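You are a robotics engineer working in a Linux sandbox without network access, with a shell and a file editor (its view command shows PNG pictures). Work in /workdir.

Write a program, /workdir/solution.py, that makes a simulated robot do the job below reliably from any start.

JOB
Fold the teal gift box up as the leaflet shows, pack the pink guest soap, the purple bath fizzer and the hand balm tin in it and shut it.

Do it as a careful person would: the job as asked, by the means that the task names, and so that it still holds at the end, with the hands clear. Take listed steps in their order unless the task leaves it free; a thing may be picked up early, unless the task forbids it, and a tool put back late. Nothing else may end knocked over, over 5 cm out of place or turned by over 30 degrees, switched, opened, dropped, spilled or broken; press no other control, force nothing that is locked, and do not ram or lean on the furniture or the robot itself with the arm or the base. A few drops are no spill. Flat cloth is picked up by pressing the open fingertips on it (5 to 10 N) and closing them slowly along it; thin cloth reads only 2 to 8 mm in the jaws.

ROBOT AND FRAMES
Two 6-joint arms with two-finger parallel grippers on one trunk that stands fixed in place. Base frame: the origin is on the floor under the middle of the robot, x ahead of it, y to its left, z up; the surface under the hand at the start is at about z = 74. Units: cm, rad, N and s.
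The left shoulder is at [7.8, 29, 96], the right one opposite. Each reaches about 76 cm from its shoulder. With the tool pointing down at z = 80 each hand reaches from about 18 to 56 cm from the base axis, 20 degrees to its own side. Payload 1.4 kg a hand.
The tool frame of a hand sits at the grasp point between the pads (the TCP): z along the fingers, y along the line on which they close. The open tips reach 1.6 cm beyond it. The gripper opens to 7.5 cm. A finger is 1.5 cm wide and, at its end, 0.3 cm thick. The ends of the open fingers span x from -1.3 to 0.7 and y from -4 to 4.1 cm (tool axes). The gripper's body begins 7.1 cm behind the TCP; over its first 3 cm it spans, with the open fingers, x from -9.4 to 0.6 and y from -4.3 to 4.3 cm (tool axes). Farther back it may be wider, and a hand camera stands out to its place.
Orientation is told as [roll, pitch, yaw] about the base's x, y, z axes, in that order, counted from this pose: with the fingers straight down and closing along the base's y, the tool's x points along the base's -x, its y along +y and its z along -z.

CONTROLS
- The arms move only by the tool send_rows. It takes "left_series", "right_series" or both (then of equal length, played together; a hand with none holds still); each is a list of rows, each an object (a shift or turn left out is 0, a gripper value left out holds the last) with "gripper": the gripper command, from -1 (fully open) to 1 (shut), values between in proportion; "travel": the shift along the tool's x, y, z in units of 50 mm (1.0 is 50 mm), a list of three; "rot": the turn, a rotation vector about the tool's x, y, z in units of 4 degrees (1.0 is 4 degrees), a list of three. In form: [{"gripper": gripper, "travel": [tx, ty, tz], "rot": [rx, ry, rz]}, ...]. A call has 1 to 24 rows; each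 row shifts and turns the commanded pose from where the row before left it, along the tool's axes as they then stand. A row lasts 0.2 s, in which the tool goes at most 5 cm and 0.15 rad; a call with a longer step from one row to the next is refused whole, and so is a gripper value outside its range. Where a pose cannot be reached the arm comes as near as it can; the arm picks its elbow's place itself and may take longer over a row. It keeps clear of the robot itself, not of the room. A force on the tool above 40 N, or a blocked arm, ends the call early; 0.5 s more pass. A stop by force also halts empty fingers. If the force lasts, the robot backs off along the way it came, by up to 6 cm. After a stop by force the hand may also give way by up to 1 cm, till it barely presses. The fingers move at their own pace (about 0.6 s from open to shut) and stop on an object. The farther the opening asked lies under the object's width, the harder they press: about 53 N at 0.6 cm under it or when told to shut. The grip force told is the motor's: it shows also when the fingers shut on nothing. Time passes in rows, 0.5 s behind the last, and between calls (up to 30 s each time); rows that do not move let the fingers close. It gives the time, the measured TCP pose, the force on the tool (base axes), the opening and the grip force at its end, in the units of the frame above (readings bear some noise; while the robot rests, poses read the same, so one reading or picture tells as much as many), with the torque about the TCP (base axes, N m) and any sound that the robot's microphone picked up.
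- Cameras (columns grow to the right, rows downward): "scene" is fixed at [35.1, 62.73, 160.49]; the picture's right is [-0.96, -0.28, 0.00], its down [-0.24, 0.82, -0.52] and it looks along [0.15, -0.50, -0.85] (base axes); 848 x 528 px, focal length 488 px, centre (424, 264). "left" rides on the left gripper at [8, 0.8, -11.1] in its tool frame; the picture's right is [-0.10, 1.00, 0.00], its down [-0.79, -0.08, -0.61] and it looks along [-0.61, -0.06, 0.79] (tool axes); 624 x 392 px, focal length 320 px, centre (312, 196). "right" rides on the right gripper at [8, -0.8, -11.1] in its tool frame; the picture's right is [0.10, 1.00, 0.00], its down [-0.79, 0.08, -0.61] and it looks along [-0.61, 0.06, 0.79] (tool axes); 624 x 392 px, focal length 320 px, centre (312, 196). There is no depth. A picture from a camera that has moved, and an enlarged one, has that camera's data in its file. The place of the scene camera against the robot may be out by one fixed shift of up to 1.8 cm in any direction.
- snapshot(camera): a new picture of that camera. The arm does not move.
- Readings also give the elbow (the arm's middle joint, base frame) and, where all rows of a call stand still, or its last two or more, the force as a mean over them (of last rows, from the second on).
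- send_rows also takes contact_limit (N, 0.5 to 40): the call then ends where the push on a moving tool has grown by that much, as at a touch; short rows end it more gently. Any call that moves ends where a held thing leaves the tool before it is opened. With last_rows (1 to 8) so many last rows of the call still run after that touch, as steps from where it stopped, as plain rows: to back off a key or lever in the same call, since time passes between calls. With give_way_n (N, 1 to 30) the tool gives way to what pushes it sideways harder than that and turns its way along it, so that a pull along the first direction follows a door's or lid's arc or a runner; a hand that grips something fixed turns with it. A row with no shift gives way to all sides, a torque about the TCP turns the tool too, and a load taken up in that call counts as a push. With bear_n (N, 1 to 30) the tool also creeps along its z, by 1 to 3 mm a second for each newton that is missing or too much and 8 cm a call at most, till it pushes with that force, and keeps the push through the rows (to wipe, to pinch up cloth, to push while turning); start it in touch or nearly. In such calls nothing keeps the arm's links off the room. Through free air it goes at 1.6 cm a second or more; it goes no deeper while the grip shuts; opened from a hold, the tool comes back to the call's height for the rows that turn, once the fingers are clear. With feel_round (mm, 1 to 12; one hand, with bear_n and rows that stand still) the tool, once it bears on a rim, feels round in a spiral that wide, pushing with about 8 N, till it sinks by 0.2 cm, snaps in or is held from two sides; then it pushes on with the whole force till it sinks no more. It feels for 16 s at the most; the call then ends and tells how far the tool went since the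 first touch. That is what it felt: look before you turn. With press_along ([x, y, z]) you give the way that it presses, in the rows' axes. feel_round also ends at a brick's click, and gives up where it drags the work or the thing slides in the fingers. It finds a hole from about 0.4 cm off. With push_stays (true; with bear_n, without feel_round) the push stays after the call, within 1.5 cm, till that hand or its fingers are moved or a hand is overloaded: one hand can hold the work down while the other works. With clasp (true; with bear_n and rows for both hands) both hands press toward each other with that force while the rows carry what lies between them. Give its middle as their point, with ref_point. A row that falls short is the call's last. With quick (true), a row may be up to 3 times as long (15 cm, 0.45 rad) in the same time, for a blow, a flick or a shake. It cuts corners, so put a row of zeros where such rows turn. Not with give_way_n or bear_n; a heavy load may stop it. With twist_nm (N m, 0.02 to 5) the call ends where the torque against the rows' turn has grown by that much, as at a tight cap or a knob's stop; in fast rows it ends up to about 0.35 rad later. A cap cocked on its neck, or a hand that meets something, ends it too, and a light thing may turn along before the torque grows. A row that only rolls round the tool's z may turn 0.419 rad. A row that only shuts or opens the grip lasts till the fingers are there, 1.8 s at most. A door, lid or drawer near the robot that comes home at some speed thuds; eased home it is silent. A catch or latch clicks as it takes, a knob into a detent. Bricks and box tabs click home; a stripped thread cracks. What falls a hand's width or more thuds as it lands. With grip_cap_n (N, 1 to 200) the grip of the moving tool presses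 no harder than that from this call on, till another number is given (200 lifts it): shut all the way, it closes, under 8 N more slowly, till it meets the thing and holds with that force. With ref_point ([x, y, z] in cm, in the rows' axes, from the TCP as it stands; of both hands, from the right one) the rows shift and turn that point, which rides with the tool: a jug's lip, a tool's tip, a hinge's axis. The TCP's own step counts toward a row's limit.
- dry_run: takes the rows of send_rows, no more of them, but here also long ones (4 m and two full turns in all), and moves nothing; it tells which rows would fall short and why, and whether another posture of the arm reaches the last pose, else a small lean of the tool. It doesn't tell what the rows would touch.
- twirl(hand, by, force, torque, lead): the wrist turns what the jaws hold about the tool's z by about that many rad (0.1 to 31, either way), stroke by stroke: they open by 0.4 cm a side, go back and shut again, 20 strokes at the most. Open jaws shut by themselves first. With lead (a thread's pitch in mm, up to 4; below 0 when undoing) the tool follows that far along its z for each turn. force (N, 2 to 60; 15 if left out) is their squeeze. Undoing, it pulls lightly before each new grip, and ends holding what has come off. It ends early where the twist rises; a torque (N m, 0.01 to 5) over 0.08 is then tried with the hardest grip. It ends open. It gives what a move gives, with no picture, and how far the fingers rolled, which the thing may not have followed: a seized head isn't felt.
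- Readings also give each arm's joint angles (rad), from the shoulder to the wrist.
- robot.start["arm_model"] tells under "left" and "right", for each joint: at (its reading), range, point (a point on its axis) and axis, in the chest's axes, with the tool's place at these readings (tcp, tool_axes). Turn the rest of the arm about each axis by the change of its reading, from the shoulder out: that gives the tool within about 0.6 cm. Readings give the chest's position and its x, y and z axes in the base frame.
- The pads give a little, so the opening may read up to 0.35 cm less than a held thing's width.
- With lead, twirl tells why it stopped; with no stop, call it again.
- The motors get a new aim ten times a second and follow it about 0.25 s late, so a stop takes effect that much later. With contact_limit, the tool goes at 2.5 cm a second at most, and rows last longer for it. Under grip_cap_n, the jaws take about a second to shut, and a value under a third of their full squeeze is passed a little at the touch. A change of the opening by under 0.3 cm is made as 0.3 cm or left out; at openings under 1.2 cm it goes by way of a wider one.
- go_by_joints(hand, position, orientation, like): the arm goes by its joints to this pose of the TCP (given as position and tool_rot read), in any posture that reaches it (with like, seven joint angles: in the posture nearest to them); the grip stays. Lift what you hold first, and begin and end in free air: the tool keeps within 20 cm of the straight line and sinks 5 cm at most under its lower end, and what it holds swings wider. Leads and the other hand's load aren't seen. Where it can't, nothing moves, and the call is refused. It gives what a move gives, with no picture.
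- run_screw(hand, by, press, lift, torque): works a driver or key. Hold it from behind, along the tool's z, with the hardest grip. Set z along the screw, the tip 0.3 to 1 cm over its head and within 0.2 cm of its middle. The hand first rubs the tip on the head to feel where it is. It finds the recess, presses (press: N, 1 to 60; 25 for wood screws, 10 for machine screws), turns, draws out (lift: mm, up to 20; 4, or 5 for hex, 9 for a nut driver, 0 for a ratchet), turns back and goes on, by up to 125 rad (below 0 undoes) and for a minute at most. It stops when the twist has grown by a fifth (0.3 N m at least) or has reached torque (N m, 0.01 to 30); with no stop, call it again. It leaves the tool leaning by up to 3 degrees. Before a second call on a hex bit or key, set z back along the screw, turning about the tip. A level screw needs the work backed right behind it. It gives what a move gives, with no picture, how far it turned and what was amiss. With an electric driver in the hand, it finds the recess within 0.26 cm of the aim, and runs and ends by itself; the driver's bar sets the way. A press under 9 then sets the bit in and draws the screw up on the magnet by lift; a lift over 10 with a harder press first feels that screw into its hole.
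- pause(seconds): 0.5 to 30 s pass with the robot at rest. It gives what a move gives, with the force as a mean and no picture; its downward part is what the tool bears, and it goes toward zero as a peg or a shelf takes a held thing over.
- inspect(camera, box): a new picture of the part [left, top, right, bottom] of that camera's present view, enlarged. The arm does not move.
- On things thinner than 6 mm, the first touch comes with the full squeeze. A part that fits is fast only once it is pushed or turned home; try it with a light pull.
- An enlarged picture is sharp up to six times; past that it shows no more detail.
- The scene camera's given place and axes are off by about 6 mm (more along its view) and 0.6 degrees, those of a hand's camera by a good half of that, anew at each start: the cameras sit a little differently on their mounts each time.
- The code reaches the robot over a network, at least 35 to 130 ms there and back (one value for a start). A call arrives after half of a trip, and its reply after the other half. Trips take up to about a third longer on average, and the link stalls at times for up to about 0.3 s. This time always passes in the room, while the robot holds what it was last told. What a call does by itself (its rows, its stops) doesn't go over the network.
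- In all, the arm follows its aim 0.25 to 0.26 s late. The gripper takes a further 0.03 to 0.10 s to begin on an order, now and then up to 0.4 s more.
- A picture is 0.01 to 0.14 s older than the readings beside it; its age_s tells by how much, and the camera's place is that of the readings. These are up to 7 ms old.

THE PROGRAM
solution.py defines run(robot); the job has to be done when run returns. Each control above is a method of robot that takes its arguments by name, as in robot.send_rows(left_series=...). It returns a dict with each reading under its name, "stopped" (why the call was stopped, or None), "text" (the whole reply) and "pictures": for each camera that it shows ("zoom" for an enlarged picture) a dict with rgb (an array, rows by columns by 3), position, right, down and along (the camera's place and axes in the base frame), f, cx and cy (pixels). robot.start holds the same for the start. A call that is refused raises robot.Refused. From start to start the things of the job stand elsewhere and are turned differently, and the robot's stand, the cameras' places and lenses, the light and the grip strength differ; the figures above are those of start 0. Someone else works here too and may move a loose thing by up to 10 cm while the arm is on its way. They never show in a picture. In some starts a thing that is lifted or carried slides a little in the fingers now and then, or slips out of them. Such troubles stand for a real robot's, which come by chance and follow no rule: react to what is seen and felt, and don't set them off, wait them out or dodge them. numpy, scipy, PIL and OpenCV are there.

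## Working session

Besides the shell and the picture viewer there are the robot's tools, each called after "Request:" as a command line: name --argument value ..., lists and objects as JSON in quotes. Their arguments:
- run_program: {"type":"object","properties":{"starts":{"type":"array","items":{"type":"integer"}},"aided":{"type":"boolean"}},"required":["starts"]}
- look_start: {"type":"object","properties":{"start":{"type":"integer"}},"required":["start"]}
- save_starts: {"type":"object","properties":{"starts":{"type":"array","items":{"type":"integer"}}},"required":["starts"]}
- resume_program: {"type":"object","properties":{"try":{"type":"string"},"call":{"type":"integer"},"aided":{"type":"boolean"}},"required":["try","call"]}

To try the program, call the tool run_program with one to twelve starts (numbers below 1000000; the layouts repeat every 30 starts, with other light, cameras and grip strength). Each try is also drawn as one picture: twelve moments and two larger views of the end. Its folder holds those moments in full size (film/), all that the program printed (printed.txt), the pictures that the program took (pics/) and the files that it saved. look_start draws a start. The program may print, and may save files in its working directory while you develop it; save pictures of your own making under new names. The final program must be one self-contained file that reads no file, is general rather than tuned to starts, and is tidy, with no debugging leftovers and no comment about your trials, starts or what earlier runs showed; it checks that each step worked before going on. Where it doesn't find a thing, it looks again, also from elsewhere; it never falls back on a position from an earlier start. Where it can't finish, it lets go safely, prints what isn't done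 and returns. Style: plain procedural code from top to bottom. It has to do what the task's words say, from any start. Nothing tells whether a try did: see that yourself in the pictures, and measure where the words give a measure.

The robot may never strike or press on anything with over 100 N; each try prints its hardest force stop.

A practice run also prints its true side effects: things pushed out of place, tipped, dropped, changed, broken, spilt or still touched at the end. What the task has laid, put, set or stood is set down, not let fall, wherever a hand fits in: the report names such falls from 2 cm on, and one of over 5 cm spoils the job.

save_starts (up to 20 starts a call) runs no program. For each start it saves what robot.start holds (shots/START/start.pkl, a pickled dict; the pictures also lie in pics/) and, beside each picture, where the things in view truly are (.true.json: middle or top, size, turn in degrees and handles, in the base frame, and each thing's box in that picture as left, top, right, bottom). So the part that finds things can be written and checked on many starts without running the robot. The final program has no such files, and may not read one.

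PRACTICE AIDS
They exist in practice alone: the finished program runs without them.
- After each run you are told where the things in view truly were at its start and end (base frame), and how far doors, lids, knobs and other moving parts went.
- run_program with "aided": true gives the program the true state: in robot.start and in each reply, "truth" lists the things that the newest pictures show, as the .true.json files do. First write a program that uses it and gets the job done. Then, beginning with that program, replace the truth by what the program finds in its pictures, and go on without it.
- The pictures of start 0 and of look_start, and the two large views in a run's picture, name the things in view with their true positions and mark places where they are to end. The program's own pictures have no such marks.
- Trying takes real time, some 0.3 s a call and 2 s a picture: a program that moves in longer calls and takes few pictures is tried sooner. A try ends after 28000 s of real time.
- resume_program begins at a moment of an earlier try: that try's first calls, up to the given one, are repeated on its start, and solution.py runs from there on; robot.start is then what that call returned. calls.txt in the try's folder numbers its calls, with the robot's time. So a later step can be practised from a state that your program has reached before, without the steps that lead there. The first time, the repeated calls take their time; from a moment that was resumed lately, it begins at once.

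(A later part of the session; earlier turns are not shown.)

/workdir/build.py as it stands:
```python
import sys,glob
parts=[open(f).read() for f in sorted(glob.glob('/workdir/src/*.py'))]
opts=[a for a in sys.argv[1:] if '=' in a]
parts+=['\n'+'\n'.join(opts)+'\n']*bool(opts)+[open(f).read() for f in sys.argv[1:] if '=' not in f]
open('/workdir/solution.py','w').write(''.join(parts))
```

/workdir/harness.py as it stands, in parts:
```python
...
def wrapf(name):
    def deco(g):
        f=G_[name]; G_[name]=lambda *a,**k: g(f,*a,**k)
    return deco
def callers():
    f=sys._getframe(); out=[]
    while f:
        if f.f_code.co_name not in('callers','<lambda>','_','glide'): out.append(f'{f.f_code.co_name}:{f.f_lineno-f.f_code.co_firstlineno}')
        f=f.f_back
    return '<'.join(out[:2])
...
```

```bash
cd /workdir && for d in runs/0[7-9]* runs/1*; do if [ -f $d/printed.txt ]; then c=$(cat $d/printed.txt $d/log.txt 2>/dev/null | grep -c "front wall:"); [ $c -gt 0 ] && echo $d $c $(cat $d/printed.txt $d/log.txt 2>/dev/null| grep "front wall:" | sed 's/.*wall: //' | sort | uniq -c | tr '\n' ' '); fi; done; echo; for f in runs/0[7-9]*/steps.txt runs/1*/steps.txt; do a=$(grep -m3 "raise_front" $f | sed 's/ box\[[^]]*\] [^ ]* t[0-9]*//; s/^ *[0-9]* raise_front//; s/ \(fe\|side\)[+-]=[0-9-]*//g' | tr '\n' '|'); [ -n "$a" ] && echo $(basename $(dirname $f)) $a; done | cut -c1-250
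```

```text
runs/072_start42 2 2 the inner wall didn't come down.
runs/074_start63 2 2 stopped in row 6 (right hand): the force on the tool passed its limit at 40 N (the readings are from after the stop); the commanded pose is now the measured one.
runs/100_start216 1 1 the tabs didn't click.
runs/111_start315 2 2 the inner wall didn't come down.
runs/111_start350 6 6 the inner wall didn't come down.

070_start37 :14 R[-1.5 -9. 8.1] F[-0.8 2.2 -0.7] front=83 top=6 inner=5|:19 R[-1.3 -11.7 8.3] F[1.1 1.8 0.2] front=91|:22 R[-1.9 -4.7 5.6] F[0.2 0. -9.8] front=88 top=77 inner=14|
072_start34 :14 R[-1.5 -8.8 8.2] F[-0.8 2. -1.1] front=84 top=6 inner=5|:19 R[-1.5 -11.8 8.4] F[1.2 1.9 -0.1] front=90|:22 R[-1.9 -5. 5.3] F[-0.8 -0.5 -8.8] front=84 top=88 inner=13|
072_start38 :14 R[-1.5 -8.8 8.6] F[-0.8 2.8 -2.6] front=84 top=7 inner=5|:19 R[-1.4 -11.8 9.] F[1.1 2.3 -1.2] front=90|:22 R[-1.9 -4.6 5.7] F[-0.5 -0.3 -8.3] front=84 top=81 inner=14|
072_start39 :14 R[-1.8 -8.6 8.4] F[-0.3 2. -1.2] front=84 top=6 inner=5|:19 R[-1.7 -11.4 8.9] F[1. 1.8 -1.4] front=91|:22 R[-2.2 -4.3 5.8] F[0.3 -0.9 -10.1] front=86 top=76 inner=15|
072_start42 :14 R[-1.6 -8.6 8.] F[-0.9 1. 0.9] inner=5 top=6 front=86|:19 R[-1.6 -11.9 8.1] F[1.3 2.2 0.] front=91|:22 R[-2.1 -4.5 6.3] F[-0.1 0.3 -14.3] inner=12 top=56 front=99|
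072_start43 :14 R[-1.3 -8.9 8.1] F[-0.7 2.4 -1.1] front=84 top=6 inner=5|:19 R[-1.1 -11.8 8.3] F[1. 2. -0.] front=91|:22 R[-1.8 -4.8 5.] F[-1.3 -1.4 -6.3] front=83 top=92 inner=13|
072_start45 :14 R[-2. -9.1 8.4] F[-0.5 2.7 -2.3] front=82 top=6 inner=5|:19 R[-1.8 -11.9 8.7] F[0.7 1.5 0.7] front=90|:22 R[-2.3 -4.5 5.4] F[-0.2 -1.1 -6.5] front=83 top=84 inner=14|
072_start46 :14 R[-1. -8.9 8.3] F[-1.1 2.5 -1.9] inner=5 top=6 front=84|:19 R[-1. -11.8 8.6] F[0.9 2. 0.1] front=90|:22 R[-1.6 -4.9 5.1] F[-1.5 -1.1 -5.7] inner=13 top=88 front=85|
073_start31 :14 R[-1.9 -8.9 8.3] F[-0.6 2.1 -1.4] front=84 top=6 inner=5|:19 R[-1.9 -11.8 8.5] F[0.8 1.5 0.6] front=90|:22 R[-2.1 -4.8 5.1] F[-0.1 -1. -7.] front=82 top=90 inner=13|
073_start32 :14 R[-1.2 -8.6 8.2] F[-1.5 0.7 1.5] front=88 top=6 inner=5|:19 R[-1.2 -11.8 8.3] F[0.9 2.3 -0.3] front=91 top=7|:22 R[-1.7 -5.4 5.1] F[-0.4 0.4 -8.4] front=89 top=87 inner=12|
073_start35 :14 R[-1.8 -9. 8.1] F[-0.9 1.7 0.4] front=83 top=8 inner=5|:19 R[-1.8 -11.9 8.3] F[0.6 1.6 1.] front=90|:22 R[-2.1 -4.8 5.] F[-1.5 -1.8 -5.3] front=82 top=92 inner=13|
073_start38 :14 R[-1.5 -8.8 8.7] F[-0.7 3. -2.9] front=83 top=10 inner=6|:19 R[-1.5 -11.5 9.1] F[1.1 1.8 -0.9] front=90|:22 R[-2. -4.6 5.5] F[-0.7 -0.4 -7.] front=84 top=84 inner=13|
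073_start41 :14 R[-1.2 -9. 8.4] F[-1.1 2.6 -2.3] front=82 top=6 inner=5|:19 R[-1. -12. 8.6] F[0.8 1.8 -0.] front=90|:22 R[-1.4 -5. 5.3] F[-1.6 -0.8 -6.8] front=83 top=89 inner=13|
073_start45 :14 R[-1.2 -8.8 8.4] F[-0.8 2.6 -1.8] front=85 top=6 inner=5|:19 R[-1.1 -11.8 8.6] F[1.2 1.9 0.1] front=90|:22 R[-1.9 -4.8 5.2] F[-0.3 -1. -6.6] front=82 top=88 inner=13|
074_start60 :14 R[-1.5 -8.8 8.1] F[-0.9 1.6 -0.4] front=86 top=6 inner=5|:19 R[-1.3 -12. 8.3] F[1. 2.4 -0.] front=91|:22 R[-2.2 -5.2 5.2] F[-0.4 -0.3 -8.1] front=83 top=90 inner=13|
074_start63 :14 R[1.1 -21.4 0.3] F[0. 0.3 -0.3] |:14 R[-1.5 -8.6 8.4] F[-1. 2. -1.5] front=86 top=6 inner=5|:19 R[-1.5 -11.7 8.6] F[1.1 2.3 0.3] front=91|
074_start66 :14 R[-1.3 -8.7 8.1] F[-0.9 1.8 -0.4] front=85 top=6 inner=5|:19 R[-1.3 -11.7 8.2] F[1.2 1.8 0.8] front=90|:22 R[-1.8 -4.9 5.] F[-1.2 -1.1 -6.7] front=82 top=90 inner=13|
074_start70 :14 R[-1.3 -8.6 8.5] F[-0.8 1.7 -0.5] front=84 top=6 inner=6|:19 R[-1.3 -11.5 8.8] F[1.4 2.2 -1.5] front=90|:22 R[-2. -4.8 5.4] F[-1. -0.2 -7.4] front=83 top=84 inner=12|
074_start74 :14 R[-1.5 -9. 8.3] F[-0.7 2.7 -1.9] top=6 inner=6 front=83|:19 R[-1.3 -11.8 8.7] F[0.8 1.6 -0.3] front=90|:22 R[-2.3 -4.6 5.1] F[-0.8 -1.6 -5.5] top=88 inner=12 front=83|
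074_start77 :14 R[-2. -8.9 8.3] F[-0.3 2.7 -2.] front=83 top=6 inner=5|:19 R[-1.7 -11.7 8.9] F[0.8 1.6 -1.7] front=90|:22 R[-2.4 -5.1 5.3] F[-0.6 -0.6 -8.7] front=83 top=88 inner=13|
074_start79 :14 R[-2. -9.1 8.3] F[-0.6 2.8 -1.9] front=82 top=7 inner=5|:19 R[-1.9 -12. 8.6] F[0.5 1.6 0.] front=90|:22 R[-2.4 -5.1 5.3] F[-0.3 -0.7 -7.6] front=82 top=90 inner=12|
075_start105 :14 R[-1.4 -8.8 8.2] F[-1. 1.4 -0.8] front=84 top=6 inner=5|:19 R[-1.4 -11.8 8.2] F[0.9 1.4 1.1] front=90|:22 R[-2. -4.7 4.8] F[-0.5 -2.3 -5.2] front=82 top=92 inner=13|
075_start61 :14 R[-1.3 -8.7 8.3] F[-1.1 1.8 -1.1] front=85 top=6 inner=5|:19 R[-1.2 -11.8 8.4] F[0.7 1.6 0.9] front=90|:22 R[-1.9 -5.1 4.9] F[-0.8 -0.9 -6.2] front=85 top=90 inner=12|
075_start68 :14 R[-1.8 -8.7 8.5] F[-0.5 2. -0.2] front=82 top=11 inner=5|:19 R[-1.7 -11.4 8.9] F[1.4 2.1 -1.8] front=90|:22 R[-2.4 -4.4 5.4] F[-0. -0.9 -7.1] front=82 top=86 inner=13|
075_start69 :14 R[-1.8 -9. 8.2] F[-0.5 2.4 -1.4] inner=5 top=6 front=82|:19 R[-1.7 -11.9 8.5] F[0.8 1.6 0.1] front=90|:22 R[-2.5 -4.9 5.2] F[-0. -1. -8.4] inner=13 top=89 front=81|
075_start72 :14 R[-1.4 -8.7 8.3] F[-0.5 2.3 -1.2] inner=5 top=7 front=85|:19 R[-1.6 -11.6 8.5] F[1.2 2.2 -0.2] front=90|:22 R[-1.9 -5.2 5.2] F[-1.1 -0. -8.1] inner=12 top=89 front=85|
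075_start75 :14 R[-1.5 -8.5 8.4] F[-1.1 0.9 0.1] front=84 top=11 inner=5|:19 R[-1.5 -11.2 8.8] F[0.9 1.8 -0.9] front=91 top=14 inner=7|:22 R[-2.1 -4.7 5.1] F[-0.6 -1.2 -6.1] front=82 top=89 inner=13|
075_start78 :14 R[-1.3 -8.8 8.3] F[-0.7 2.3 -0.6] front=83 top=6 inner=5|:19 R[-1.3 -11.7 8.6] F[0.9 2. -0.4] front=90|:22 R[-2. -4.9 5.2] F[-0.5 -0.4 -6.7] front=85 top=88 inner=12|
075_start93 :14 R[-1.5 -8.4 8.5] F[-0.9 1.2 0.3] front=83 top=14 inner=6|:19 R[-1.5 -10.7 9.] F[1.1 1.4 -0.6] front=90 top=16 inner=8|:22 R[-1.9 -4.4 5.1] F[-0.9 -1.4 -4.8] front=80 top=92 inner=14|
082_start22 :14 R[-1.7 -9. 8.2] F[-0.5 2.9 -1.9] front=82 top=7 inner=5|:19 R[-1.4 -11.9 8.4] F[0.9 1.5 0.6] front=90|:22 R[-1.9 -5.2 5.2] F[-0.1 -0.1 -7.7] front=82 top=90 inner=12|
082_start26 :14 R[-1.2 -9. 8.3] F[-0.5 3.1 -2.7] inner=5 top=6 front=83|:19 R[-0.9 -12. 8.5] F[1. 1.6 -0.1] front=90|:22 R[-1.9 -4.9 5.2] F[-0.4 -0.7 -7.7] inner=12 top=90 front=83|
082_start28 :14 R[-1.6 -9. 8.3] F[-0.5 2.7 -1.4] front=84 top=6 inner=5|:19 R[-1.4 -12. 8.5] F[1. 1.8 -0.1] front=90|:22 R[-1.9 -5.2 5.3] F[-0.5 -0.1 -7.7] front=84 top=89 inner=12|
094_start52 :14 R[-1.4 -8.9 8.3] F[-0.9 2.3 -1.2] inner=5 top=10 front=84|:19 R[-1.2 -11.8 8.4] F[0.7 1.5 1.1] front=90|:22 R[-1.9 -4.9 5.1] F[-0.6 -1. -6.] inner=12 top=92 front=82|
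094_start55 :14 R[-1.6 -9.1 8.1] F[-0.7 2.4 -1.6] front=82 top=6 inner=5|:19 R[-1.4 -12.1 8.2] F[0.4 1.2 1.4] front=90|:22 R[-1.9 -5.4 5.2] F[-0.5 -0.3 -8.7] front=80 top=92 inner=12|
094_start56 :14 R[-1.6 -8.8 8.2] F[-0.7 1.9 -0.4] front=84 top=6 inner=5|:19 R[-1.7 -11.9 8.3] F[1. 2.4 0.3] front=90|:22 R[-2.2 -5.4 5.] F[-0.7 -0.5 -7.3] front=86 top=92 inner=12|
094_start58 :14 R[-1.6 -9. 8.4] F[-0.8 2.9 -2.5] front=83 top=6 inner=5|:19 R[-1.5 -12.1 8.8] F[0.8 1.6 -0.5] front=90|:22 R[-2.2 -5. 5.3] F[-0.7 -0.4 -6.8] front=84 top=88 inner=12|
094_start59 :14 R[-0.9 -8.7 8.3] F[-1.4 1.7 -1.] front=87 top=6 inner=4|:19 R[-0.9 -12. 8.4] F[0.9 1.9 0.8] front=90 top=8|:22 R[-1.6 -5.4 5.1] F[-0.7 0.3 -7.2] top=93 inner=11|
111_start249 :14 R[-1.6 -9. 7.9] F[-0.8 1.7 0.1] front=82 top=6 inner=5|:19 R[-1.4 -12. 7.8] F[0.4 1.3 2.2] front=90|:22 R[-1.9 -5.4 4.8] F[-1. -1.4 -6.9] front=87 top=95 inner=12|
111_start315 :14 R[-2.1 -8.4 8.8] F[0.3 2. -3.5] |:19 R[-1.2 -10.3 9.4] F[0.1 0.4 -0.5] |:22 R[-3.7 -7. 3.8] F[-0. 0.3 -2.3] |
111_start350 :14 R[0.2 -8.1 9.5] F[-2.2 2.3 -2.3] front=57 top=52 inner=16|:19 R[0.9 -9.7 10.1] F[0.6 0.4 -0.7] front=27 top=23 inner=2|:22 R[-3.8 -5.5 4.3] F[0.4 0.1 -1.6] |
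```

```bash
cd /workdir && sed -n '/^CP 4.1/,/^CP 5.0/p' runs/111_start315/steps.txt | cut -c1-170 | head -50; cat harness.py
```

```text
CP 4.1 call 286 t619 starting the front crease
 627 hold_down:8 R[0.8 -12.3 0.1] F[0.3 2.5 -19.6] box[0.1 0.1] -0 t0 
 633 pinch:3 L[-9.6 3.8 3.9] F[0.7 -0.5 -1.1] box[0.1 0.1] -0 t0 
 grip left 0.23
 640 break_crease:6 L[-9.6 3.9 3.9] F[0.7 -1.1 -0.7] box[0.1 0.1] -0 t1 side-=90
 642 let_go:2 L[-10. 6.4 6.5] F[0.1 0.3 0.8] box[0.1 0.1] -0 t1 
 look297 [42.2 -6.3] -17 ag0.99 err[-0. -0.2] 0.7
CP 4.2 call 297 t648 the front wall
 655 hold_down:8 L[2.1 1.9 0.7] F[0.8 -0.5 -23.7] box[0. 0.2] -1 t0 front=8
 664 raise_front:14 R[-2.1 -8.4 8.8] F[0.3 2. -3.5] box[0.1 0.3] -1 t0 
 667 raise_front:19 R[-1.2 -10.3 9.4] F[0.1 0.4 -0.5] box[0.1 0.3] -1 t0 
 669 raise_front:22 R[-3.7 -7. 3.8] F[-0. 0.3 -2.3] box[0.1 0.3] -1 t0 
 672 retreat:2 L[2.2 9.5 9.4] F[0.6 0.1 0.8] box[0.1 0.3] -1 t0 
 673 roll_front:12 R[-4.3 -6.8 2.8] F[-0.1 0.1 -2.] box[0.1 0.3] -1 t0 
 674 roll_front:12 R[-4.4 -7.3 1.1] F[0.1 0.5 -3.1] box[0.1 0.3] -1 t0 
 676 roll_front:12 R[-4.4 -7.6 0.2] F[-0. 0.5 -3.1] box[0.1 0.3] -1 t0 
 677 roll_front:12 R[-4.2 -8.2 0.1] F[0.4 1.1 -4.7] box[0.1 0.3] -1 t0 front=5
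 678 roll_front:12 R[-4.1 -8.1 0.2] F[0.8 1.2 -1.1] box[0.1 0.4] 0 t0 fe-=84
 679 roll_front:12 R[-2.6 -6.4 1.2] F[0.2 0.4 0.1] box[0.2 0.5] 0 t0 front=7
 680 roll_front:17 R[-2.7 -8.1 1.2] F[0.2 0.5 -0.3] box[0.2 0.5] 0 t0 
 grip right 0.0
 683 retreat:2 R[-4.8 -8.2 8.8] F[0.1 -0.1 0.7] box[0.2 0.5] 0 t0 
 685 retreat:2 L[2.6 14.7 15.8] F[0.3 -0.1 -0.1] box[0.2 0.5] 0 t0 
 look319 [42.5 -6.1] -17 ag0.99 err[-0.1 -0.2] -0.3 front=3/7 top=0/-1 inner=0/-1
!! Trouble with the front wall: the inner wall didn't come down.
 698 hold_down:8 L[1.9 2. 0.7] F[0.7 -0.4 -23.3] box[0.1 0.2] 0 t0 
 706 raise_front:14 R[-1.8 -9.2 8.4] F[-0.5 3.3 -3.3] box[0.1 0.3] 0 t0 side-=88 fe+=89 front=82 top=6 inner=6 fe-=89
 709 raise_front:19 R[-1.5 -12. 8.9] F[0.9 1.7 -0.7] box[0.1 0.3] 0 t0 front=90
 712 raise_front:22 R[-1.9 -5.2 5.3] F[-0.4 -0.3 -8.2] box[0.1 0.3] 0 t0 front=81 top=89 inner=12
 714 retreat:2 L[2. 9.7 9.] F[0.3 0.4 1.5] box[0.1 0.3] 0 t0 
 716 roll_front:12 R[-2. -5.9 5.] F[-0.7 1.7 -12.8] box[-0.1 -0.3] 0 t0 side+=90 side-=90 top=91 inner=15
 718 roll_front:12 R[-2.7 -6. 2.1] F[-1.2 0.3 -6.3] box[-0.3 -1.2] -1 t0 front=88 top=97 inner=41
 719 roll_front:12 R[-3. -6.5 1.1] F[-0.9 -0.1 -6.8] box[-0.5 -1.5] 0 t0 inner=51
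 720 roll_front:12 R[-3.3 -7.2 0.5] F[-0.3 -0. -5.2] box[-0.7 -1.2] 0 t0 top=84 inner=75
 STOP 722.0 stopped in row 3 (right hand): the held thing left the tool; the commanded pose is now the measured one
 722 roll_front:12 R[-3.3 -7.5 0.4] F[0.1 0.1 -0.1] box[-0.7 -1.] 1 t0 inner=81
 725 roll_front:12 R[-2.8 -6.5 1.] F[0.2 0.3 1.2] box[-0.1 -0.2] 1 t2 
 726 roll_front:17 R[-3.1 -8.1 0.8] F[0.3 0.1 0.8] box[-0.4 0.2] 0 t0 front=90 top=70 inner=110
 grip right 0.82
 728 fold_front:14 R[-3.4 -8.3 0.5] F[0.3 0.1 -5.] box[-0.7 -0.2] 0 t0 top=72 inner=109
 729 fold_front:14 R[-3.3 -8.4 0.4] F[0.3 0.1 -12.4] box[-0.7 -0.2] 0 t0 top=79 inner=101
 SOUND 731.3 heard: click, click
 731 fold_front:14 R[-3.4 -8.3 0.2] F[-0. -0.2 -15.] box[-0.7 -0.2] 0 t0 
 732 fold_front:17 R[-3.4 -8.3 0.2] F[0.2 0. -0.2] box[-0.7 -0.2] 0 t0 
 734 let_go:2 R[-4.4 -8.7 3.8] F[-0.1 -0. 1.3] box[-0.7 -0.2] 0 t0 inner=99
 742 press_top:5 R[-0.3 -8. 5.4] F[0.1 -0.3 -24.1] box[-0.7 -0.2] 0 t0 top=89 inner=90
 744 press_top:6 R[-0.1 -8. 8.6] F[0.1 0.1 1.5] box[-0.7 -0.2] 0 t0 
 look348 [41.6 -6.4] -17 ag0.99 err[-0.1 -0.3] 0.0 front=89/90 top=39/89 inner=93/90
CP 5.0 call 348 t747 fold_lid

# ======== dev harness
import pickle,sys,time,os
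np.set_printoptions(precision=1,suppress=True,linewidth=200)
G_=globals(); G_.setdefault('OVERRIDE',0); G_.setdefault('RESUME',None); G_.setdefault('UNTIL',99); G_.setdefault('MAXSTEPS',999)
LOG=open('log.txt','w'); STEPS=open('steps.txt','w'); D={'stage':0,'k':0,'skip':0,'n':0,'old':{},'steps':0}
def fmt(a): return re.sub(r'\[ ','[',re.sub(r' +',' ',' '.join(map(str,a)))).replace(' ]',']')
def vlog(*a): STEPS.write(fmt(a)+'\n'); STEPS.flush()
def log(*a): LOG.write(fmt(a)+'\n'); LOG.flush(); vlog(*a)
_print=print
def print(*a): _print(*a); log('!!',*a)
NAMES={'left side':'side-','right side':'side+','left front ear':'front ear-','right front ear':'front ear+','left back ear':'back ear-','right back ear':'back ear+','front wall':'front','wall top':'top','inner wall':'inner','back wall':'back','lid':'lid','left lid wing':'wing-','right lid wing':'wing+','lid flap':'flap'}
ITEMS={'soap':'pink guest soap','fizzer':'purple bath fizzer','tin':'hand balm tin'}
def sh(n): return n.replace('front ear','fe').replace('back ear','be')
class Count:
    def __init__(s,robot,n=0): s.r=robot; s.n=n; s.start=robot.start; s.Refused=robot.Refused; s.truth={}; s.note(robot.start)
    def note(s,r):
        for t in r.get('truth',[]): s.truth[t['name']]=t
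        for l in r.get('text','').split('\n'):
            if 'heard' in l: log('  SOUND',r.get('time_s'),l[:100])
            if 'short by' in l or 'stopped' in l[:12]: log('  STOP',r.get('time_s'),l[:220])
    def __getattr__(s,k):
        f=getattr(s.r,k)
        def g(**kw):
            s.n+=1; r=f(**kw); s.note(r); return r
        return g
def truth(rig):
    T=rig['robot'].truth
    if 'teal gift box' not in T: return None,None
    b=T['teal gift box']; f={NAMES[t['name'][14:]]:t['now'] for t in T.values() if 'now' in t}; f['hanging']=False
    if b['tilt']>8 and abs(b['tilt']-f.get('back',0))<5: f['hanging']=True
    B=rig.get('W',np.eye(4))@flat_pose(*b['centre'][:2],b['yaw'])
    return B@pose(None,(0,-8.15*(1-np.cos(np.radians(f['hanging']*b['tilt']))),0)),f
def packed(p): return {**{k:v for k,v in p.items() if k not in('rgb','votes','ridge')},'jpg':cv2.imencode('.png',p['rgb'])[1]}
def wrapf(name):
    def deco(g):
        f=G_[name]; G_[name]=lambda *a,**k: g(f,*a,**k)
    return deco
def callers():
    f=sys._getframe(); out=[]
    while f:
        if f.f_code.co_name not in('callers','<lambda>','_','glide'): out.append(f'{f.f_code.co_name}:{f.f_lineno-f.f_code.co_firstlineno}')
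        f=f.f_back
    return '<'.join(out[:2])
@wrapf('glide')
def _(f,rig,paths,*a,**k):
    for h,p in paths.items():
        q=joints(rig,h); worst=(0,None)
        for w in p:
            q,m=solve_joints(rig['arm'][h],w[0],q,limits(rig,h)); worst=max(worst,(m,q),key=lambda x:x[0])
        if worst[0]>.4: log('  MISS',h,round(worst[0],1),np.round(worst[1],2).tolist(),callers())
    try: f(rig,paths,*a,**k)
    finally:
        if 'box' in rig and 'transit' not in callers():
            B=rig['box']; s=f"   {rig['reply']['time_s']:.0f} {callers().split('<')[0]}"
            for h in paths: s+=f" {h[0].upper()}{tip_now(rig,h)} F{B[:3,:3].T@felt(rig,h)}"
            T,A=truth(rig)
            if T is not None:
                E=inv(B)@T; s+=f" box{E[:2,3]} {yaw_of(E):.0f} t{rig['robot'].truth['teal gift box']['tilt']} "+' '.join(f"{sh(n)}={v:.0f}" for n,v in A.items() if abs(v-D['old'].get(n,0))>1.5)
                D['old'].update({n:v for n,v in A.items() if abs(v-D['old'].get(n,0))>1.5})
            vlog(s)
@wrapf('grip')
def _(f,rig,h,w,**k):
    r=f(rig,h,w,**k)
    if w==0: vlog('   grip',h,r)
    return r
@wrapf('take')
def _(f,rig,h):
    p=f(rig,h); D.setdefault('pics',[]).append(p); D['pics']=D['pics'][-2:]; return p
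@wrapf('agreement')
def _(f,*a): D['agree']=f(*a); return D['agree']
@wrapf('look')
def _(f,rig,expected):
    if D['skip']: return
    before=(rig['box'],dict(rig['folds'])); t=time.process_time()
    try: f(rig,expected)
    except RuntimeError as e:
        log('  LOOK FAILED',e)
        if not OVERRIDE: raise
    finally:
        T,A=truth(rig); D['n']+=1
        pickle.dump({'pics':[packed(p) for p in D['pics']],'before':before,'expected':expected,'truth':(T,A),'wood':rig['wood'],'after':(rig['box'],rig['folds'])},open(f"look_{rig['robot'].n:03d}.pkl",'wb'))
    s=f"  look{rig['robot'].n} {rig['box'][:2,3]} {yaw_of(rig['box']):.0f} ag{D['agree']:.2f}"
    if T is None: log(s,*[f"{sh(n)}={rig['folds'][n]:.0f}" for n in expected]); return
    E=inv(T)@rig['box']
    log(s,f"err{E[:2,3]} {yaw_of(E):.1f}",*[f"{sh(n)}={rig['folds'][n]:.0f}/{A.get(n,0):.0f}" for n in A if n in expected or abs(rig['folds'][n]-A[n])>(12 if n!='hanging' else .5)])
    if OVERRIDE:
        if np.linalg.norm(E[:2,3])>1.5 or abs(yaw_of(E))>4: rig['box']=T; log('  OVERRIDE pose')
        for n in A:
            if abs(rig['folds'][n]-A[n])>(6 if n in expected else 15): rig['folds'][n]=A[n]; log('  OVERRIDE',n)
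@wrapf('find_thing')
def _(f,rig,p,name,*a):
    r=f(rig,p,name,*a); t=rig['robot'].truth.get(ITEMS[name])
    pickle.dump({'pic':packed(p),'wood':rig['wood'],'edge':rig['edge'],'box':rig['box'],'off':rig.get('off'),'truth':{n:rig['robot'].truth.get(v) for n,v in ITEMS.items()}},open(f"thing_{rig['robot'].n:03d}.pkl",'wb'))
    e=r and t and np.r_[r[0][:2,3]-apply(rig['W'],t['centre'])[:2],wrap(2*(yaw_of(r[0])-t['yaw']-rig['off'][2]))/2*(name=='soap')]
    (log if 'approach' in callers() or (r and t and np.abs(e/(1,1,5)).max()>1) else vlog)(f"  thing{rig['robot'].n}",name,r and (r[0][:2,3],round(yaw_of(r[0])),int(r[1])),'err',e)
    return r
@wrapf('map_table')
def _(f,rig,pics):
    pickle.dump({'pics':[packed(p) for p in pics],'wood':rig['wood'],'box':rig['box']},open('map.pkl','wb')); f(rig,pics)
    b=rig['robot'].truth.get('teal gift box')
    if b: rig['off']=np.r_[rig['box'][:2,3]-b['centre'][:2],wrap(yaw_of(rig['box'])-b['yaw'])]; rig['W']=rig['box']@inv(flat_pose(*b['centre'][:2],b['yaw']))
    log('box',rig['box'][:2,3],round(yaw_of(rig['box'])),'off',rig.get('off'),'edge',round(edge_at(rig,0),1),round(bearing(rig['edge'][0]),1),'dq',*[np.degrees(rig['dq'][h]) for h in HANDS],'misfit',np.array(D['misfits']).max().round(1),len(D['misfits']),*D['lines'][-2:])
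@wrapf('strongest_line')
def _(f,*a): r=f(*a); D.setdefault('lines',[]).append(np.array(r)); return r
@wrapf('calibrate')
def _(f,*a): r=f(*a); D['misfits']=r[1]; return r
@wrapf('stroke')
def _(f,rig,h,rot,pts,*a): log('  stroke',h,pts[0][:2],pts[-1][:2],'lean',round(np.degrees(np.arccos(-rot[2,2])))); f(rig,h,rot,pts,*a)
@wrapf('push_once')
def _(f,rig,g): f(rig,g); log('  predicted',rig['box'][:2,3],round(yaw_of(rig['box'])))
@wrapf('push_blank')
def _(f,*a):
    if not D['skip']: f(*a)
def save(rig,tag):
    name=f"{D['stage']}.{D['k']}"; pickle.dump(({k:v for k,v in rig.items() if k!='robot'}|{'reply':{k:v for k,v in rig['reply'].items() if k!='pictures'}},rig['robot'].n,rig['robot'].truth),open(f'cp_{name}.pkl','wb'))
    log(f"CP {name} call {rig['robot'].n} t{rig['reply']['time_s']:.0f}",tag)
def load(rig):
    r,n,tr=pickle.load(open(f'/workdir/runs/{RESUME[0]}/cp_{RESUME[1]}.pkl','rb')); rig.update(r); fl=rig['folds'].pop('floor',None); fl is None or rig['folds'].update(hanging=bool(fl>10),back=rig['folds']['back']+fl); rig['robot'].n=n; rig['robot'].truth={**tr,**rig['robot'].truth}
    if G_.get('RELOOK') and not D['skip']: rig['reply']=rig['robot'].start; look(rig,RELOOK if isinstance(RELOOK,dict) else {})
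    if G_.get('STAY') and not D['skip']: rig['unsure']=set(HANDS); stay(rig)
@wrapf('carry_out')
def _(f,rig,what,*a,**k):
    if what not in('pushing the blank','moving the box'):
        D['k']+=1
        if D['skip']>D['k']: return
        if D['skip']: D['skip']=0; load(rig)
        D['steps']+=1; save(rig,what)
        if D['steps']>MAXSTEPS: raise SystemExit
    f(rig,what,*a,**k)
for i_,n_ in enumerate(['get_bearings','clear_table','fold_sides','fold_ears','fold_front_wall','fold_lid','pack','shut']):
    @wrapf(n_)
    def _(f,rig,i=i_,n=n_):
        D['stage'],D['k']=i,0
        if RESUME:
            s,k=map(int,RESUME[1].split('.'))
            if i<s: return
            if i==s: D['skip']=k; load(rig)
        if i and not D['skip']: save(rig,n)
        if i>UNTIL: raise SystemExit
        f(rig)
@wrapf('run')
def _(f,robot):
    t=time.time()
    try: f(Count(robot))
    except SystemExit: pass
    log('END wall',round(time.time()-t),'cpu',round(time.process_time()))
```

```bash
cd /workdir && for f in runs/094*/steps.txt runs/082*/steps.txt runs/111*/steps.txt; do echo $(basename $(dirname $f)) "R:" $(grep "catch_edge:9 R" $f | sed 's/.*R\[[^ ]* [^ ]* \([^]]*\)\].*/\1/' | tr '\n' ' ') " L:" $(grep "catch_edge:9 L" $f | sed 's/.*L\[[^ ]* [^ ]* \([^]]*\)\].*/\1/' | tr '\n' ' ') "holdR:" $(grep "hold_down:8 R" $f | sed 's/.*R\[[^ ]* [^ ]* \([^]]*\)\].*/\1/' | tr '\n' ' '); done; grep "^box" runs/111*/log.txt runs/094*/log.txt | cut -c1-170; sed -n 297,303p runs/111_start315/calls.txt | cut -c1-200; cat exp/x_base.py
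```

```text
094_start50 R:  L: holdR:
094_start52 R: 0.1 0.1  L: 0.1 0.1 0. 0.1 0.1 holdR: 0.3 0.4 0. 0.1 0.1 0.1 0.3 0.3
094_start55 R: 0.2 0.2  L: 0.2 0.2 0.1 0.1 0. holdR: 0.5 0.6 0.2 -0.1 0. 0.3 0.3 0.3
094_start56 R: 0.1 0.3  L: -0.1 -0.1 -0.1 -0.1 -0.1 holdR: 0.5 0.7 0.3 0.1 0.2 0.6 0.5 0.5
094_start58 R: 0. 0.2  L: 0.2 0.3 0.1 0.2 0.1 holdR: 0.3 0.5 0.2 0.2 0.2 0.3 0.3 0.3
094_start59 R: 0.3 0.4  L: -0.1 -0.2 -0.2 -0.2 -0.2 holdR: 0.4 0.5 0.3 0.3 0.3 0.3 0.3 0.4
082_start22 R: 0.1 0.1  L: 0.2 0.2 0. 0.2 0.1 holdR: 0.3 0.4 0.1 0.1 0.1 0.2 0.2 0.3
082_start26 R: 0.2 0.2  L: -0. 0. -0. -0. -0.1 holdR: 0.5 0.6 0.3 0.1 0.1 0.5 0.5 0.6
082_start28 R: 0.1 0.2  L: 0.2 0.3 0.1 0.3 0.1 holdR: 0.4 0.6 0.2 0.2 0.2 0.4 0.4 0.4
111_start249 R: 0.1 0.1  L: 0.1 0.1 0. 0.1 -0. holdR: 0.5 0.6 0.2 -0. 0. 0.5 0.5 0.4
111_start251 R: 0.1 0.1  L: 0.2 0.3 holdR: 0.5 0.7 0.7 0.7 0.7
111_start315 R: 0. -0.  L: 0.2 0.1 0.1 0.1 0.1 holdR: 0.4 0.7 0.1 0. 0.1 0.4 0.4 0.5
111_start350 R: -0. 0.  L: 0.2 0.1 -0. 0.1 0. holdR: 0.2 0.3 0. 0. 0.1 0.2 0.2 0.4
runs/111_start249/log.txt:box [48.1 12.2] 18 off [0. 0.4 0.4] edge 20.8 -5.5 dq [-1. 0.3 -0.3 0.8 -0.5 1.5] [-0.8 0.1 0.3 -0.4 -2.6 -0.9] misfit 1.6 13 [-5.5 20.8 28.6] [
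runs/111_start251/log.txt:box [53.6 13.7] 10 off [1. 0.2 0.3] edge 26.3 -1.0 dq [0.4 0.2 -0.7 -1.2 1.5 -1.6] [0.3 0.1 -0.3 -1.7 1.7 2.3] misfit 2.1 13 [-1. 26.2 68.2] [89
runs/111_start315/log.txt:box [49.1 32.9] 152 off [-0.3 0.5 1.1] edge 30.8 -3.0 dq [-0.8 0.3 -0.3 0.8 0. 2.3] [-0.2 0.3 0.2 -0.6 -1.1 -2.8] misfit 1.6 12 [-3. 30.8 168.3]
runs/111_start350/log.txt:box [41.3 18.1] -5 off [-0.4 0.2 -0.6] edge 28.4 6.5 dq [0.3 0. 0.2 1.1 2.5 2.3] [-0.6 0.6 0. 1.1 -0.7 0.8] misfit 5.7 14 [6.5 28.2 147.3] [96.5
runs/094_start50/log.txt:box [41.2 18.1] -4 off [-0.5 0.2 -0.2] edge 28.4 6.5 dq [0.1 0. 0.3 1.1 2.3 2.6] [-0.3 0.6 -0.1 1.3 -0. 0.6] misfit 1.9 14 [6.5 28.2 109.] [96.5 
runs/094_start52/log.txt:box [48.1 13.9] 9 off [-0.3 -0.5 -1.1] edge 28.5 -7.0 dq [1.6 0.1 -0.2 0.1 2.1 -0.1] [-1.3 0.6 -0.2 2.5 -0.3 -2.1] misfit 1.8 14 [-7. 28.2 231.6]
runs/094_start55/log.txt:box [45.3 13.] -144 off [0.4 -0.3 -0.4] edge 20.3 -3.0 dq [0.4 0. -0.2 -0.8 0.1 -2.5] [-1.2 0.4 -0.2 0.7 -0.7 -0.6] misfit 2.3 14 [-3. 20.2 65.8]
runs/094_start56/log.txt:box [50.9 4.7] 9 off [0.1 0.5 0.3] edge 20.0 0.0 dq [-0.6 0.3 -0.1 0.4 1.1 0.2] [-0.1 0.4 -0.3 -0.4 -0.7 0.7] misfit 2.3 14 [-3. 17.2 7.9] [90. -
runs/094_start58/log.txt:box [40.3 27.2] 31 off [0.6 -0.2 -0.5] edge 25.8 3.0 dq [1. -0.2 0. -1.4 1.2 -1.9] [-0.7 0.5 -0.2 0.5 -0. -2.1] misfit 1.5 12 [3. 25.8 103.7] [93
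runs/094_start59/log.txt:box [43.2 -2.3] -27 off [-0.7 -0.6 -1.8] edge 26.3 -3.5 dq [1.4 0.3 -0.1 -0.4 0.6 -5.1] [-1.5 0.6 -0.4 4.3 0.8 1.1] misfit 2.2 14 [-3.5 26.2 163.
297 647.7 s snapshot
298 652.8 s send_rows
299 655.3 s send_rows
300 658.6 s send_rows
301 663.8 s send_rows
302 666.9 s send_rows
303 669.3 s send_rows

def xrig(robot,settle=True):
    robot=Count(robot); rig=connect(robot); rep=rig['reply']; cmd=rig['command']; wid=rig['width']
    r,n,tr=pickle.load(open(f'/workdir/runs/{XRUN}/cp_1.0.pkl','rb')); rig.update(r); rig.update(reply=rep,command=cmd,width=wid,aim={})
    robot.truth={**tr,**robot.truth}
    if settle: rig['unsure']=set(HANDS); stay(rig)
    return rig
def xt(rig,tag=''):
    rig['robot'].snapshot(camera='scene'); A=truth(rig)[1]
    log(tag,rig['reply']['time_s'],{n:A.get(n) for n in('back','lid','flap','wing-','wing+','top')})
FOLDED={'side+':90,'side-':90,'front ear+':90,'front ear-':90,'back ear+':88,'back ear-':88,'front':90,'top':90,'inner':90,'back':27,'lid':0,'wing+':98,'wing-':98,'flap':60,'hanging':False}
```

```bash
cd /workdir && cat src/c_vis.py src/e_cal.py
```

```text
# ---------------------------------------------------------------- pictures

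GRID = 0.5                                # cm a pixel in views from above
GRID_X, GRID_Y = np.arange(0, 100, GRID), np.arange(-70, 85, GRID)
GROUND = np.stack(np.broadcast_arrays(GRID_X[:, None], GRID_Y, TABLE), axis=-1)


def camera_pose(picture):
    u, _, vt = np.linalg.svd(np.stack([picture["right"], picture["down"], picture["along"]], axis=1))
    return pose(u @ vt, picture["position"])


def pixels(picture, points):
    """Pixel places of points given in the camera's frame."""
    depth = np.maximum(points[..., 2:], 0.5)
    return points[..., :2] / depth * picture["f"] + (picture["cx"] - 0.5, picture["cy"] - 0.5)


def in_view(picture, points, margin=3):
    height, width = picture["rgb"].shape[:2]
    places = pixels(picture, points)
    return (points[..., 2] > 3) & (places > margin).all(-1) & (places < (width - 1 - margin, height - 1 - margin)).all(-1)


def sample(image, places):
    flat = places.reshape(-1, places.shape[-2], 2).astype(np.float32)
    values = cv2.remap(image, flat[..., 0], flat[..., 1], cv2.INTER_LINEAR, borderMode=cv2.BORDER_REPLICATE)
    return values.reshape(places.shape[:-1] + image.shape[2:])


def log_colours(picture):
    return np.log(cv2.GaussianBlur(picture["rgb"].astype(np.float32), (0, 0), 0.8) + 6)


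def tealness(picture):
    colours = log_colours(picture)
    return colours[..., 1] - colours[..., 0] - picture.get("cast", 0)


def from_above(picture, camera, image, height=0.0):
    """An image of the picture's size, laid on a level plane: rows along x, columns along y; and what of it is in view."""
    points = apply(inv(camera), GROUND + height * UP)
    return sample(image, pixels(picture, points)), in_view(picture, points)


def colour_cast(picture, camera):
    """How much greener than usual a camera shows the blank, which has to be in view."""
    teal, seen = from_above(picture, camera, tealness(picture))
    seen &= (np.abs(GRID_X - 46) < 24)[:, None] & (np.abs(GRID_Y - 22) < 38)
    return np.percentile(teal[seen], 92) - 0.62


def wood_colour(pictures, box):
    """The colour that a camera shows round the flat blank."""
    local = apply(inv(box), GROUND)
    around = (np.abs(local[..., 0]) < 22) & (np.abs(local[..., 1] - 7) < 32)
    colours = []
    for picture in pictures:
        colour, seen = from_above(picture, picture["pose"], log_colours(picture))
        colours.append(colour[around & seen & ((colour[..., 2] - colour[..., 0] < -0.2) | (colour[..., 1] > GLARE))])
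    return np.median(np.concatenate(colours), axis=0)


def colour_masks(picture, wood):
    """Which pixels show the table, the card and each of the things, by their colour against the table's."""
    red, green, blue = np.moveaxis(log_colours(picture) - wood, -1, 0)
    blue = blue - red
    green = green - red - blue / 3
    purple = blue - 2 * green
    return {"table": (np.abs(green) < 0.06) & (np.abs(blue) < 0.16) & (red > -0.8),
            "brown": (blue < 0.16) & (red > -1.0), "card": tealness(picture) > TEAL,
            "soap": (green < -0.03) & (purple > 0.28) & (purple < 0.62) & (red > -0.65),
            "fizzer": (green < -0.11) & (purple > 0.62) & (blue > 0.3) & (red > -1.3),
            "tin": (green > 0.055) & (green - 0.42 * blue > 0.09) & (blue < 0.1) & (red > -0.8)}


def find_blank(picture, camera):
    """Where the flat blank covers the most teal, and the share of it that is seen teal."""
    teal, seen = from_above(picture, camera, tealness(picture), THICK)
    votes = cv2.copyMakeBorder((np.where(teal > TEAL, 1.0, -0.3) * seen).astype(np.float32), 72, 72, 72, 72, cv2.BORDER_CONSTANT)
    best = (-np.inf, None)
    for yaw in range(0, 360, 3):
        shape = np.zeros((145, 145), np.float32)
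        for panel in PANELS.values():
            corners = panel["outline"] @ flat_pose(0, 0, yaw)[:2, :2].T / GRID + 72
            cv2.fillPoly(shape, [np.round(corners[:, ::-1] * 16).astype(np.int32)], 1.0, shift=4)
        score = cv2.matchTemplate(votes, shape, cv2.TM_CCORR) / shape.sum()
        row, column = np.unravel_index(score.argmax(), score.shape)
        if score[row, column] > best[0]:
            best = (score[row, column], flat_pose(GRID_X[row], GRID_Y[column], yaw))
    return best[1], best[0]


def covered(poses, eye, points, short_of=None):
    """Which rays from the eye through the points meet a panel (at least `short_of` cm before the point)."""
    hit = np.zeros(len(points), bool)
    for name, T in poses.items():
        back = inv(T)
        e, p = apply(back, eye), apply(back, points)
        t = (THICK / 2 - e[2]) / (p[:, 2] - e[2] + 1e-9)
        ok = (t > 0) & ~hit
        if short_of is not None:
            ok &= (1 - t) * np.linalg.norm(p - e, axis=1) > short_of
        at = (e + t[ok, None] * (p[ok] - e))[:, :2]
        within = inside(at, PANELS[name]["outline"])
        if name == "floor":
            within &= ~(inside(at, SLOTS[0]) | inside(at, SLOTS[1]))
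        hit[ok] |= within
    return hit


def fit_flat(picture, view, reaches=(24, 12, 6, 3, 3)):
    """Fits the view (box frame to camera frame) to the flat blank's outline. Also gives the fit's
    information matrix, and how many points of the outline agree with it."""
    teal = tealness(picture)
    poses = panel_poses({})
    rim, out = RIM["at"][~RIM["crease"]], RIM["out"][~RIM["crease"]]
    for reach in reaches:
        eye = inv(view)[:3, 3]
        at = rim + np.where(((eye - rim) * out).sum(1) > 0, -1, 1)[:, None] * UP * THICK / 2
        points = apply(view, at)
        places = pixels(picture, points)
        along = pixels(picture, apply(view, at + 0.1 * np.cross(UP, out))) - places
        normals = along[:, ::-1] * (1, -1) / (np.linalg.norm(along, axis=1)[:, None] + 1e-9)
        normals *= np.sign(((pixels(picture, apply(view, at + 0.1 * out)) - places) * normals).sum(1))[:, None]
        use = in_view(picture, points) & ~covered(poses, eye, rim + 0.4 * out)
        if use.sum() < 20:
            return view, np.zeros((6, 6)), 0
        points, places, normals = points[use], places[use], normals[use]
        steps = np.arange(-reach - 3, reach + 3.1, 0.5)
        profile = sample(teal, places[:, None] + normals[:, None] * steps[:, None])
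        drop = (profile[:, 4:-8] - profile[:, 8:-4]) * ((profile[:, :-12] > TEAL) & (profile[:, 12:] < TEAL - 0.1))
        drop *= 1 - 0.3 * np.abs(steps[6:-6]) / reach
        found = drop.max(1) > 0.15
        points, normals, off = points[found], normals[found], steps[6:-6][drop.argmax(1)][found]
        slope = np.c_[normals, -(normals * points[:, :2]).sum(1) / points[:, 2]] * (picture["f"] / points[:, 2:])
        J = np.c_[slope, np.cross(points, slope)]
        x = np.zeros(6)
        for scale in (reach, reach / 2, reach / 4, max(reach / 6, 0.7)):
            weight = 1 / (1 + ((J @ x - off) / scale) ** 2) ** 2
            information = J.T @ (J * weight[:, None]) + np.diag([0.5] * 3 + [200] * 3)
            x = np.linalg.solve(information, J.T @ (weight * off))
        view = nudge(x) @ view
    return view, information, int((np.abs(J @ x - off) < 1.2).sum())


def find_apexes(pictures, mount):
    """Pixel places of the two open fingertips: the tops of what stays dark in all of a hand's pictures."""
    green = np.median([cv2.GaussianBlur(p["rgb"][..., 1].astype(np.float32), (0, 0), 0.6) for p in pictures], axis=0)
    places = []
    for u, v in np.round(pixels(pictures[0], apply(inv(mount), APEXES))).astype(int):
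        patch = cv2.resize(green[v - 30:v + 40, u - 35:u + 35], None, fx=4, fy=4, interpolation=cv2.INTER_LINEAR)
        dark = patch < (np.percentile(patch[-40:], 8) + np.median(patch[:60])) / 2
        count, labels, stats, _ = cv2.connectedComponentsWithStats(dark.astype(np.uint8))
        if count < 2:
            return None
        rows, columns = np.nonzero(labels == 1 + stats[1:, cv2.CC_STAT_AREA].argmax())
        top = rows < rows.min() + 8
        places.append((u - 35 + (columns[top].mean() - 1.5) / 4, v - 30 + (rows.min() - 2) / 4))
    return np.array(places)


# ---------------------------------------------------------------- calibration

SPREAD = np.r_[np.radians([0.8, 0.8, 1.0, 2.0, 2.0, 4.0]), [0.4] * 3, np.radians([0.4] * 3)]    # joints, camera mount
ARM_NOISE = np.r_[[0.1] * 3, np.radians([0.3] * 3)]
HOME = {"left": (26, 22), "right": (26, -8)}              # where the hands look at the box from


def within_reach(rig, hand, T):
    """A waypoint with open fingers: the pose, drawn in until the arm reaches it with ease."""
    T = T.copy()
    for _ in range(16):
        if reaches(rig, hand, T):
            break
        T[:3, 3] += 2 * unit((24, 24 * SIDE[hand], 86) - T[:3, 3])
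    return plain(T, 7.5)


def lookout(rig, hand, x, y):
    return within_reach(rig, hand, tool_at((x, y, 96), aim(180, 5 if x < 30 else -5, 180)))


def take(rig, hand):
    """A new picture, with the camera's true pose as far as it is known."""
    picture = dict(rig["robot"].snapshot(camera=hand)["pictures"][hand], cast=rig["cast"].get(hand, 0), hand=hand)
    picture["pose"] = actual(rig, hand) @ inv(read_pose(rig["reply"], hand)) @ camera_pose(picture) @ nudge(rig["mount"][hand])
    return picture


def least_squares(residuals, x, rounds=3):
    for _ in range(rounds):
        now = residuals(x)
        J = np.array([(residuals(x + 1e-4 * e) - now) / 1e-4 for e in np.eye(len(x))]).T
        x = x - np.linalg.lstsq(J, now, rcond=None)[0]
    return x


def view_error(rig, sight, offsets, box):
    """How far a measured view of the box is from the one that follows from the arm's joints, in units of its noise."""
    tool = forward(rig["arm"][sight["hand"]], sight["joints"] + offsets[:6])[0]
    d = sight["view"] @ inv(box) @ tool @ sight["mount"] @ nudge(offsets[6:])
    return sight["weight"] @ np.r_[d[:3, 3], turn_vec(d[:3, :3])]


def calibrate(rig, sights, box, apexes):
    """Finds the offsets of both arms' joints and cameras together with the blank's pose; gives that and the misfits."""
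    def unpack(x):
        return box @ nudge(np.r_[x[:2], 0, 0, 0, x[2]]), {"left": x[3:15], "right": x[15:]}

    def residuals(x):
        B, offsets = unpack(x)
        parts = [x[:3] / (2.0, 2.0, 0.05), x[3:] / np.tile(SPREAD, 2)]
        parts += [view_error(rig, sight, offsets[sight["hand"]], B) for sight in sights]
        for hand, (picture, mount, places) in apexes.items():
            parts.append((pixels(picture, apply(inv(mount @ nudge(offsets[hand][6:])), APEXES)) - places).ravel() / 1.5)
        return np.concatenate(parts)

    x = np.concatenate([np.zeros(3)] + [np.r_[rig["dq"][h], rig["mount"][h]] for h in HANDS])
    B, offsets = unpack(least_squares(residuals, x, 2))
    for hand in HANDS:
        rig["dq"][hand], rig["mount"][hand] = offsets[hand][:6], offsets[hand][6:]
    return B, [np.linalg.norm(view_error(rig, sight, offsets[sight["hand"]], B)) for sight in sights]


def sight_flat(rig, hand, box, rough):
    """Takes a picture of the flat blank and measures the camera's pose against it; None if that fails."""
    picture = take(rig, hand)
    if hand not in rig["cast"]:
        picture["cast"] = rig["cast"][hand] = colour_cast(picture, picture["pose"])
    view = inv(picture["pose"]) @ box
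    guesses = np.random.default_rng(0).normal(size=(12 if rough else 3, 6)) * (1, 1, 1, 0.04, 0.04, 0.06)
    fits = [fit_flat(picture, nudge(x * (k > 0)) @ view, (40, 24, 12, 6, 3, 3)) for k, x in enumerate(guesses)]
    fits = [fit for fit in fits if rows_between(inv(view), inv(fit[0]), 7, 0.25) == 1]
    view, information, agreeing = max(fits, key=lambda fit: fit[2], default=(None, None, 0))
    if agreeing < 60:
        return None
    arm, reply = rig["arm"][hand], rig["reply"]
    noise = 9 * np.linalg.inv(information) + np.diag(ARM_NOISE ** 2)
    return {"hand": hand, "picture": picture, "view": view, "joints": joints(rig, hand) - rig["dq"][hand],
            "mount": inv(forward(arm, read_joints(reply, hand))[0]) @ camera_pose(picture),
            "weight": np.linalg.cholesky(np.linalg.inv(noise)).T}


def spot_blank(rig, attempt):
    """The blank's rough pose, from the scene camera and else from the hands."""
    picture = dict(rig["robot"].snapshot(camera="scene")["pictures"]["scene"])
    picture["cast"] = colour_cast(picture, camera_pose(picture))
    finds = [find_blank(picture, camera_pose(picture))]
    if attempt or finds[0][1] < 0.5:
        for hand, y in (("left", 36), ("left", 20), ("right", 0), ("right", -20)):
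            make_room(rig, hand, y)
            transit(rig, {hand: lookout(rig, hand, 30, y)})
            picture = take(rig, hand)
            finds.append(find_blank(picture, picture["pose"]))
    box, share = max(finds[attempt % 2:], key=lambda find: find[1])
    if share < 0.35:
        raise RuntimeError("no flat blank in view")
    return box


def survey(rig, box):
    """Looks at the flat blank with both hands from several sides and calibrates on it. Gives the pictures."""
    sights, apexes = [], {}
    for hand in HANDS:
        s, pictures = SIDE[hand], []
        make_room(rig, hand, -40 * s)
        views = [lookout(rig, hand, *HOME[hand])]
        for face, lean, toward, height in ((0, 0, 0, 15), (60, 15, 0, 12), (0, 25, 180, 14),
                                           (-75, 0, 0, 12), (-85, 20, 90, 9), (-30, 20, -90, 10)):
            at = box[:3, 3] - 5 * heading(s * face) + UP * height
            at[:2] = np.clip(at[:2], (32, -15), (44, 28 + 10 * s))
            views.insert(-1, within_reach(rig, hand, tool_at(at, aim(180 + s * face, lean, s * toward))))
        for view in views:
            transit(rig, {hand: view})
            sight = sight_flat(rig, hand, box, rough=len(pictures) < 3)
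            if sight:
                sights.append(sight)
                pictures.append(sight["picture"])
                box, misfits = calibrate(rig, sights, box, apexes)
        if len(pictures) < 4:
            raise RuntimeError(f"the {hand} camera didn't make out the blank")
        rig["wood"][hand] = wood_colour(pictures, box)
        mount = inv(read_pose(rig["robot"].start, hand)) @ camera_pose(rig["robot"].start["pictures"][hand])
        places = find_apexes(pictures, mount)
        if places is not None:
            apexes[hand] = (pictures[0], mount, places)
    for _ in range(3):
        rig["box"], misfits = calibrate(rig, sights, box, apexes)
        if max(misfits) < 6:
            return [dict(sight["picture"], pose=rig["box"] @ inv(sight["view"])) for sight in sights]
        sights.pop(np.argmax(misfits))
    raise RuntimeError("the views of the blank disagree")
```

```bash
cd /workdir && cat > exp/x_split.py <<'E'
@wrapf('glide')
def _(f,rig,paths,*a,**k):
    if callers().startswith(SPLIT) and len(paths)==1:
        (h,p),=paths.items()
        for w in p: f(rig,{h:[w]},*a,**k)
    else: f(rig,paths,*a,**k)
@wrapf('retreat')
def _(f,*a):
    raise SystemExit
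E
python3 build.py "RESUME=('111_start315','4.2')" "SPLIT='raise_front'" harness.py exp/x_split.py
```

```text
(no output)
```

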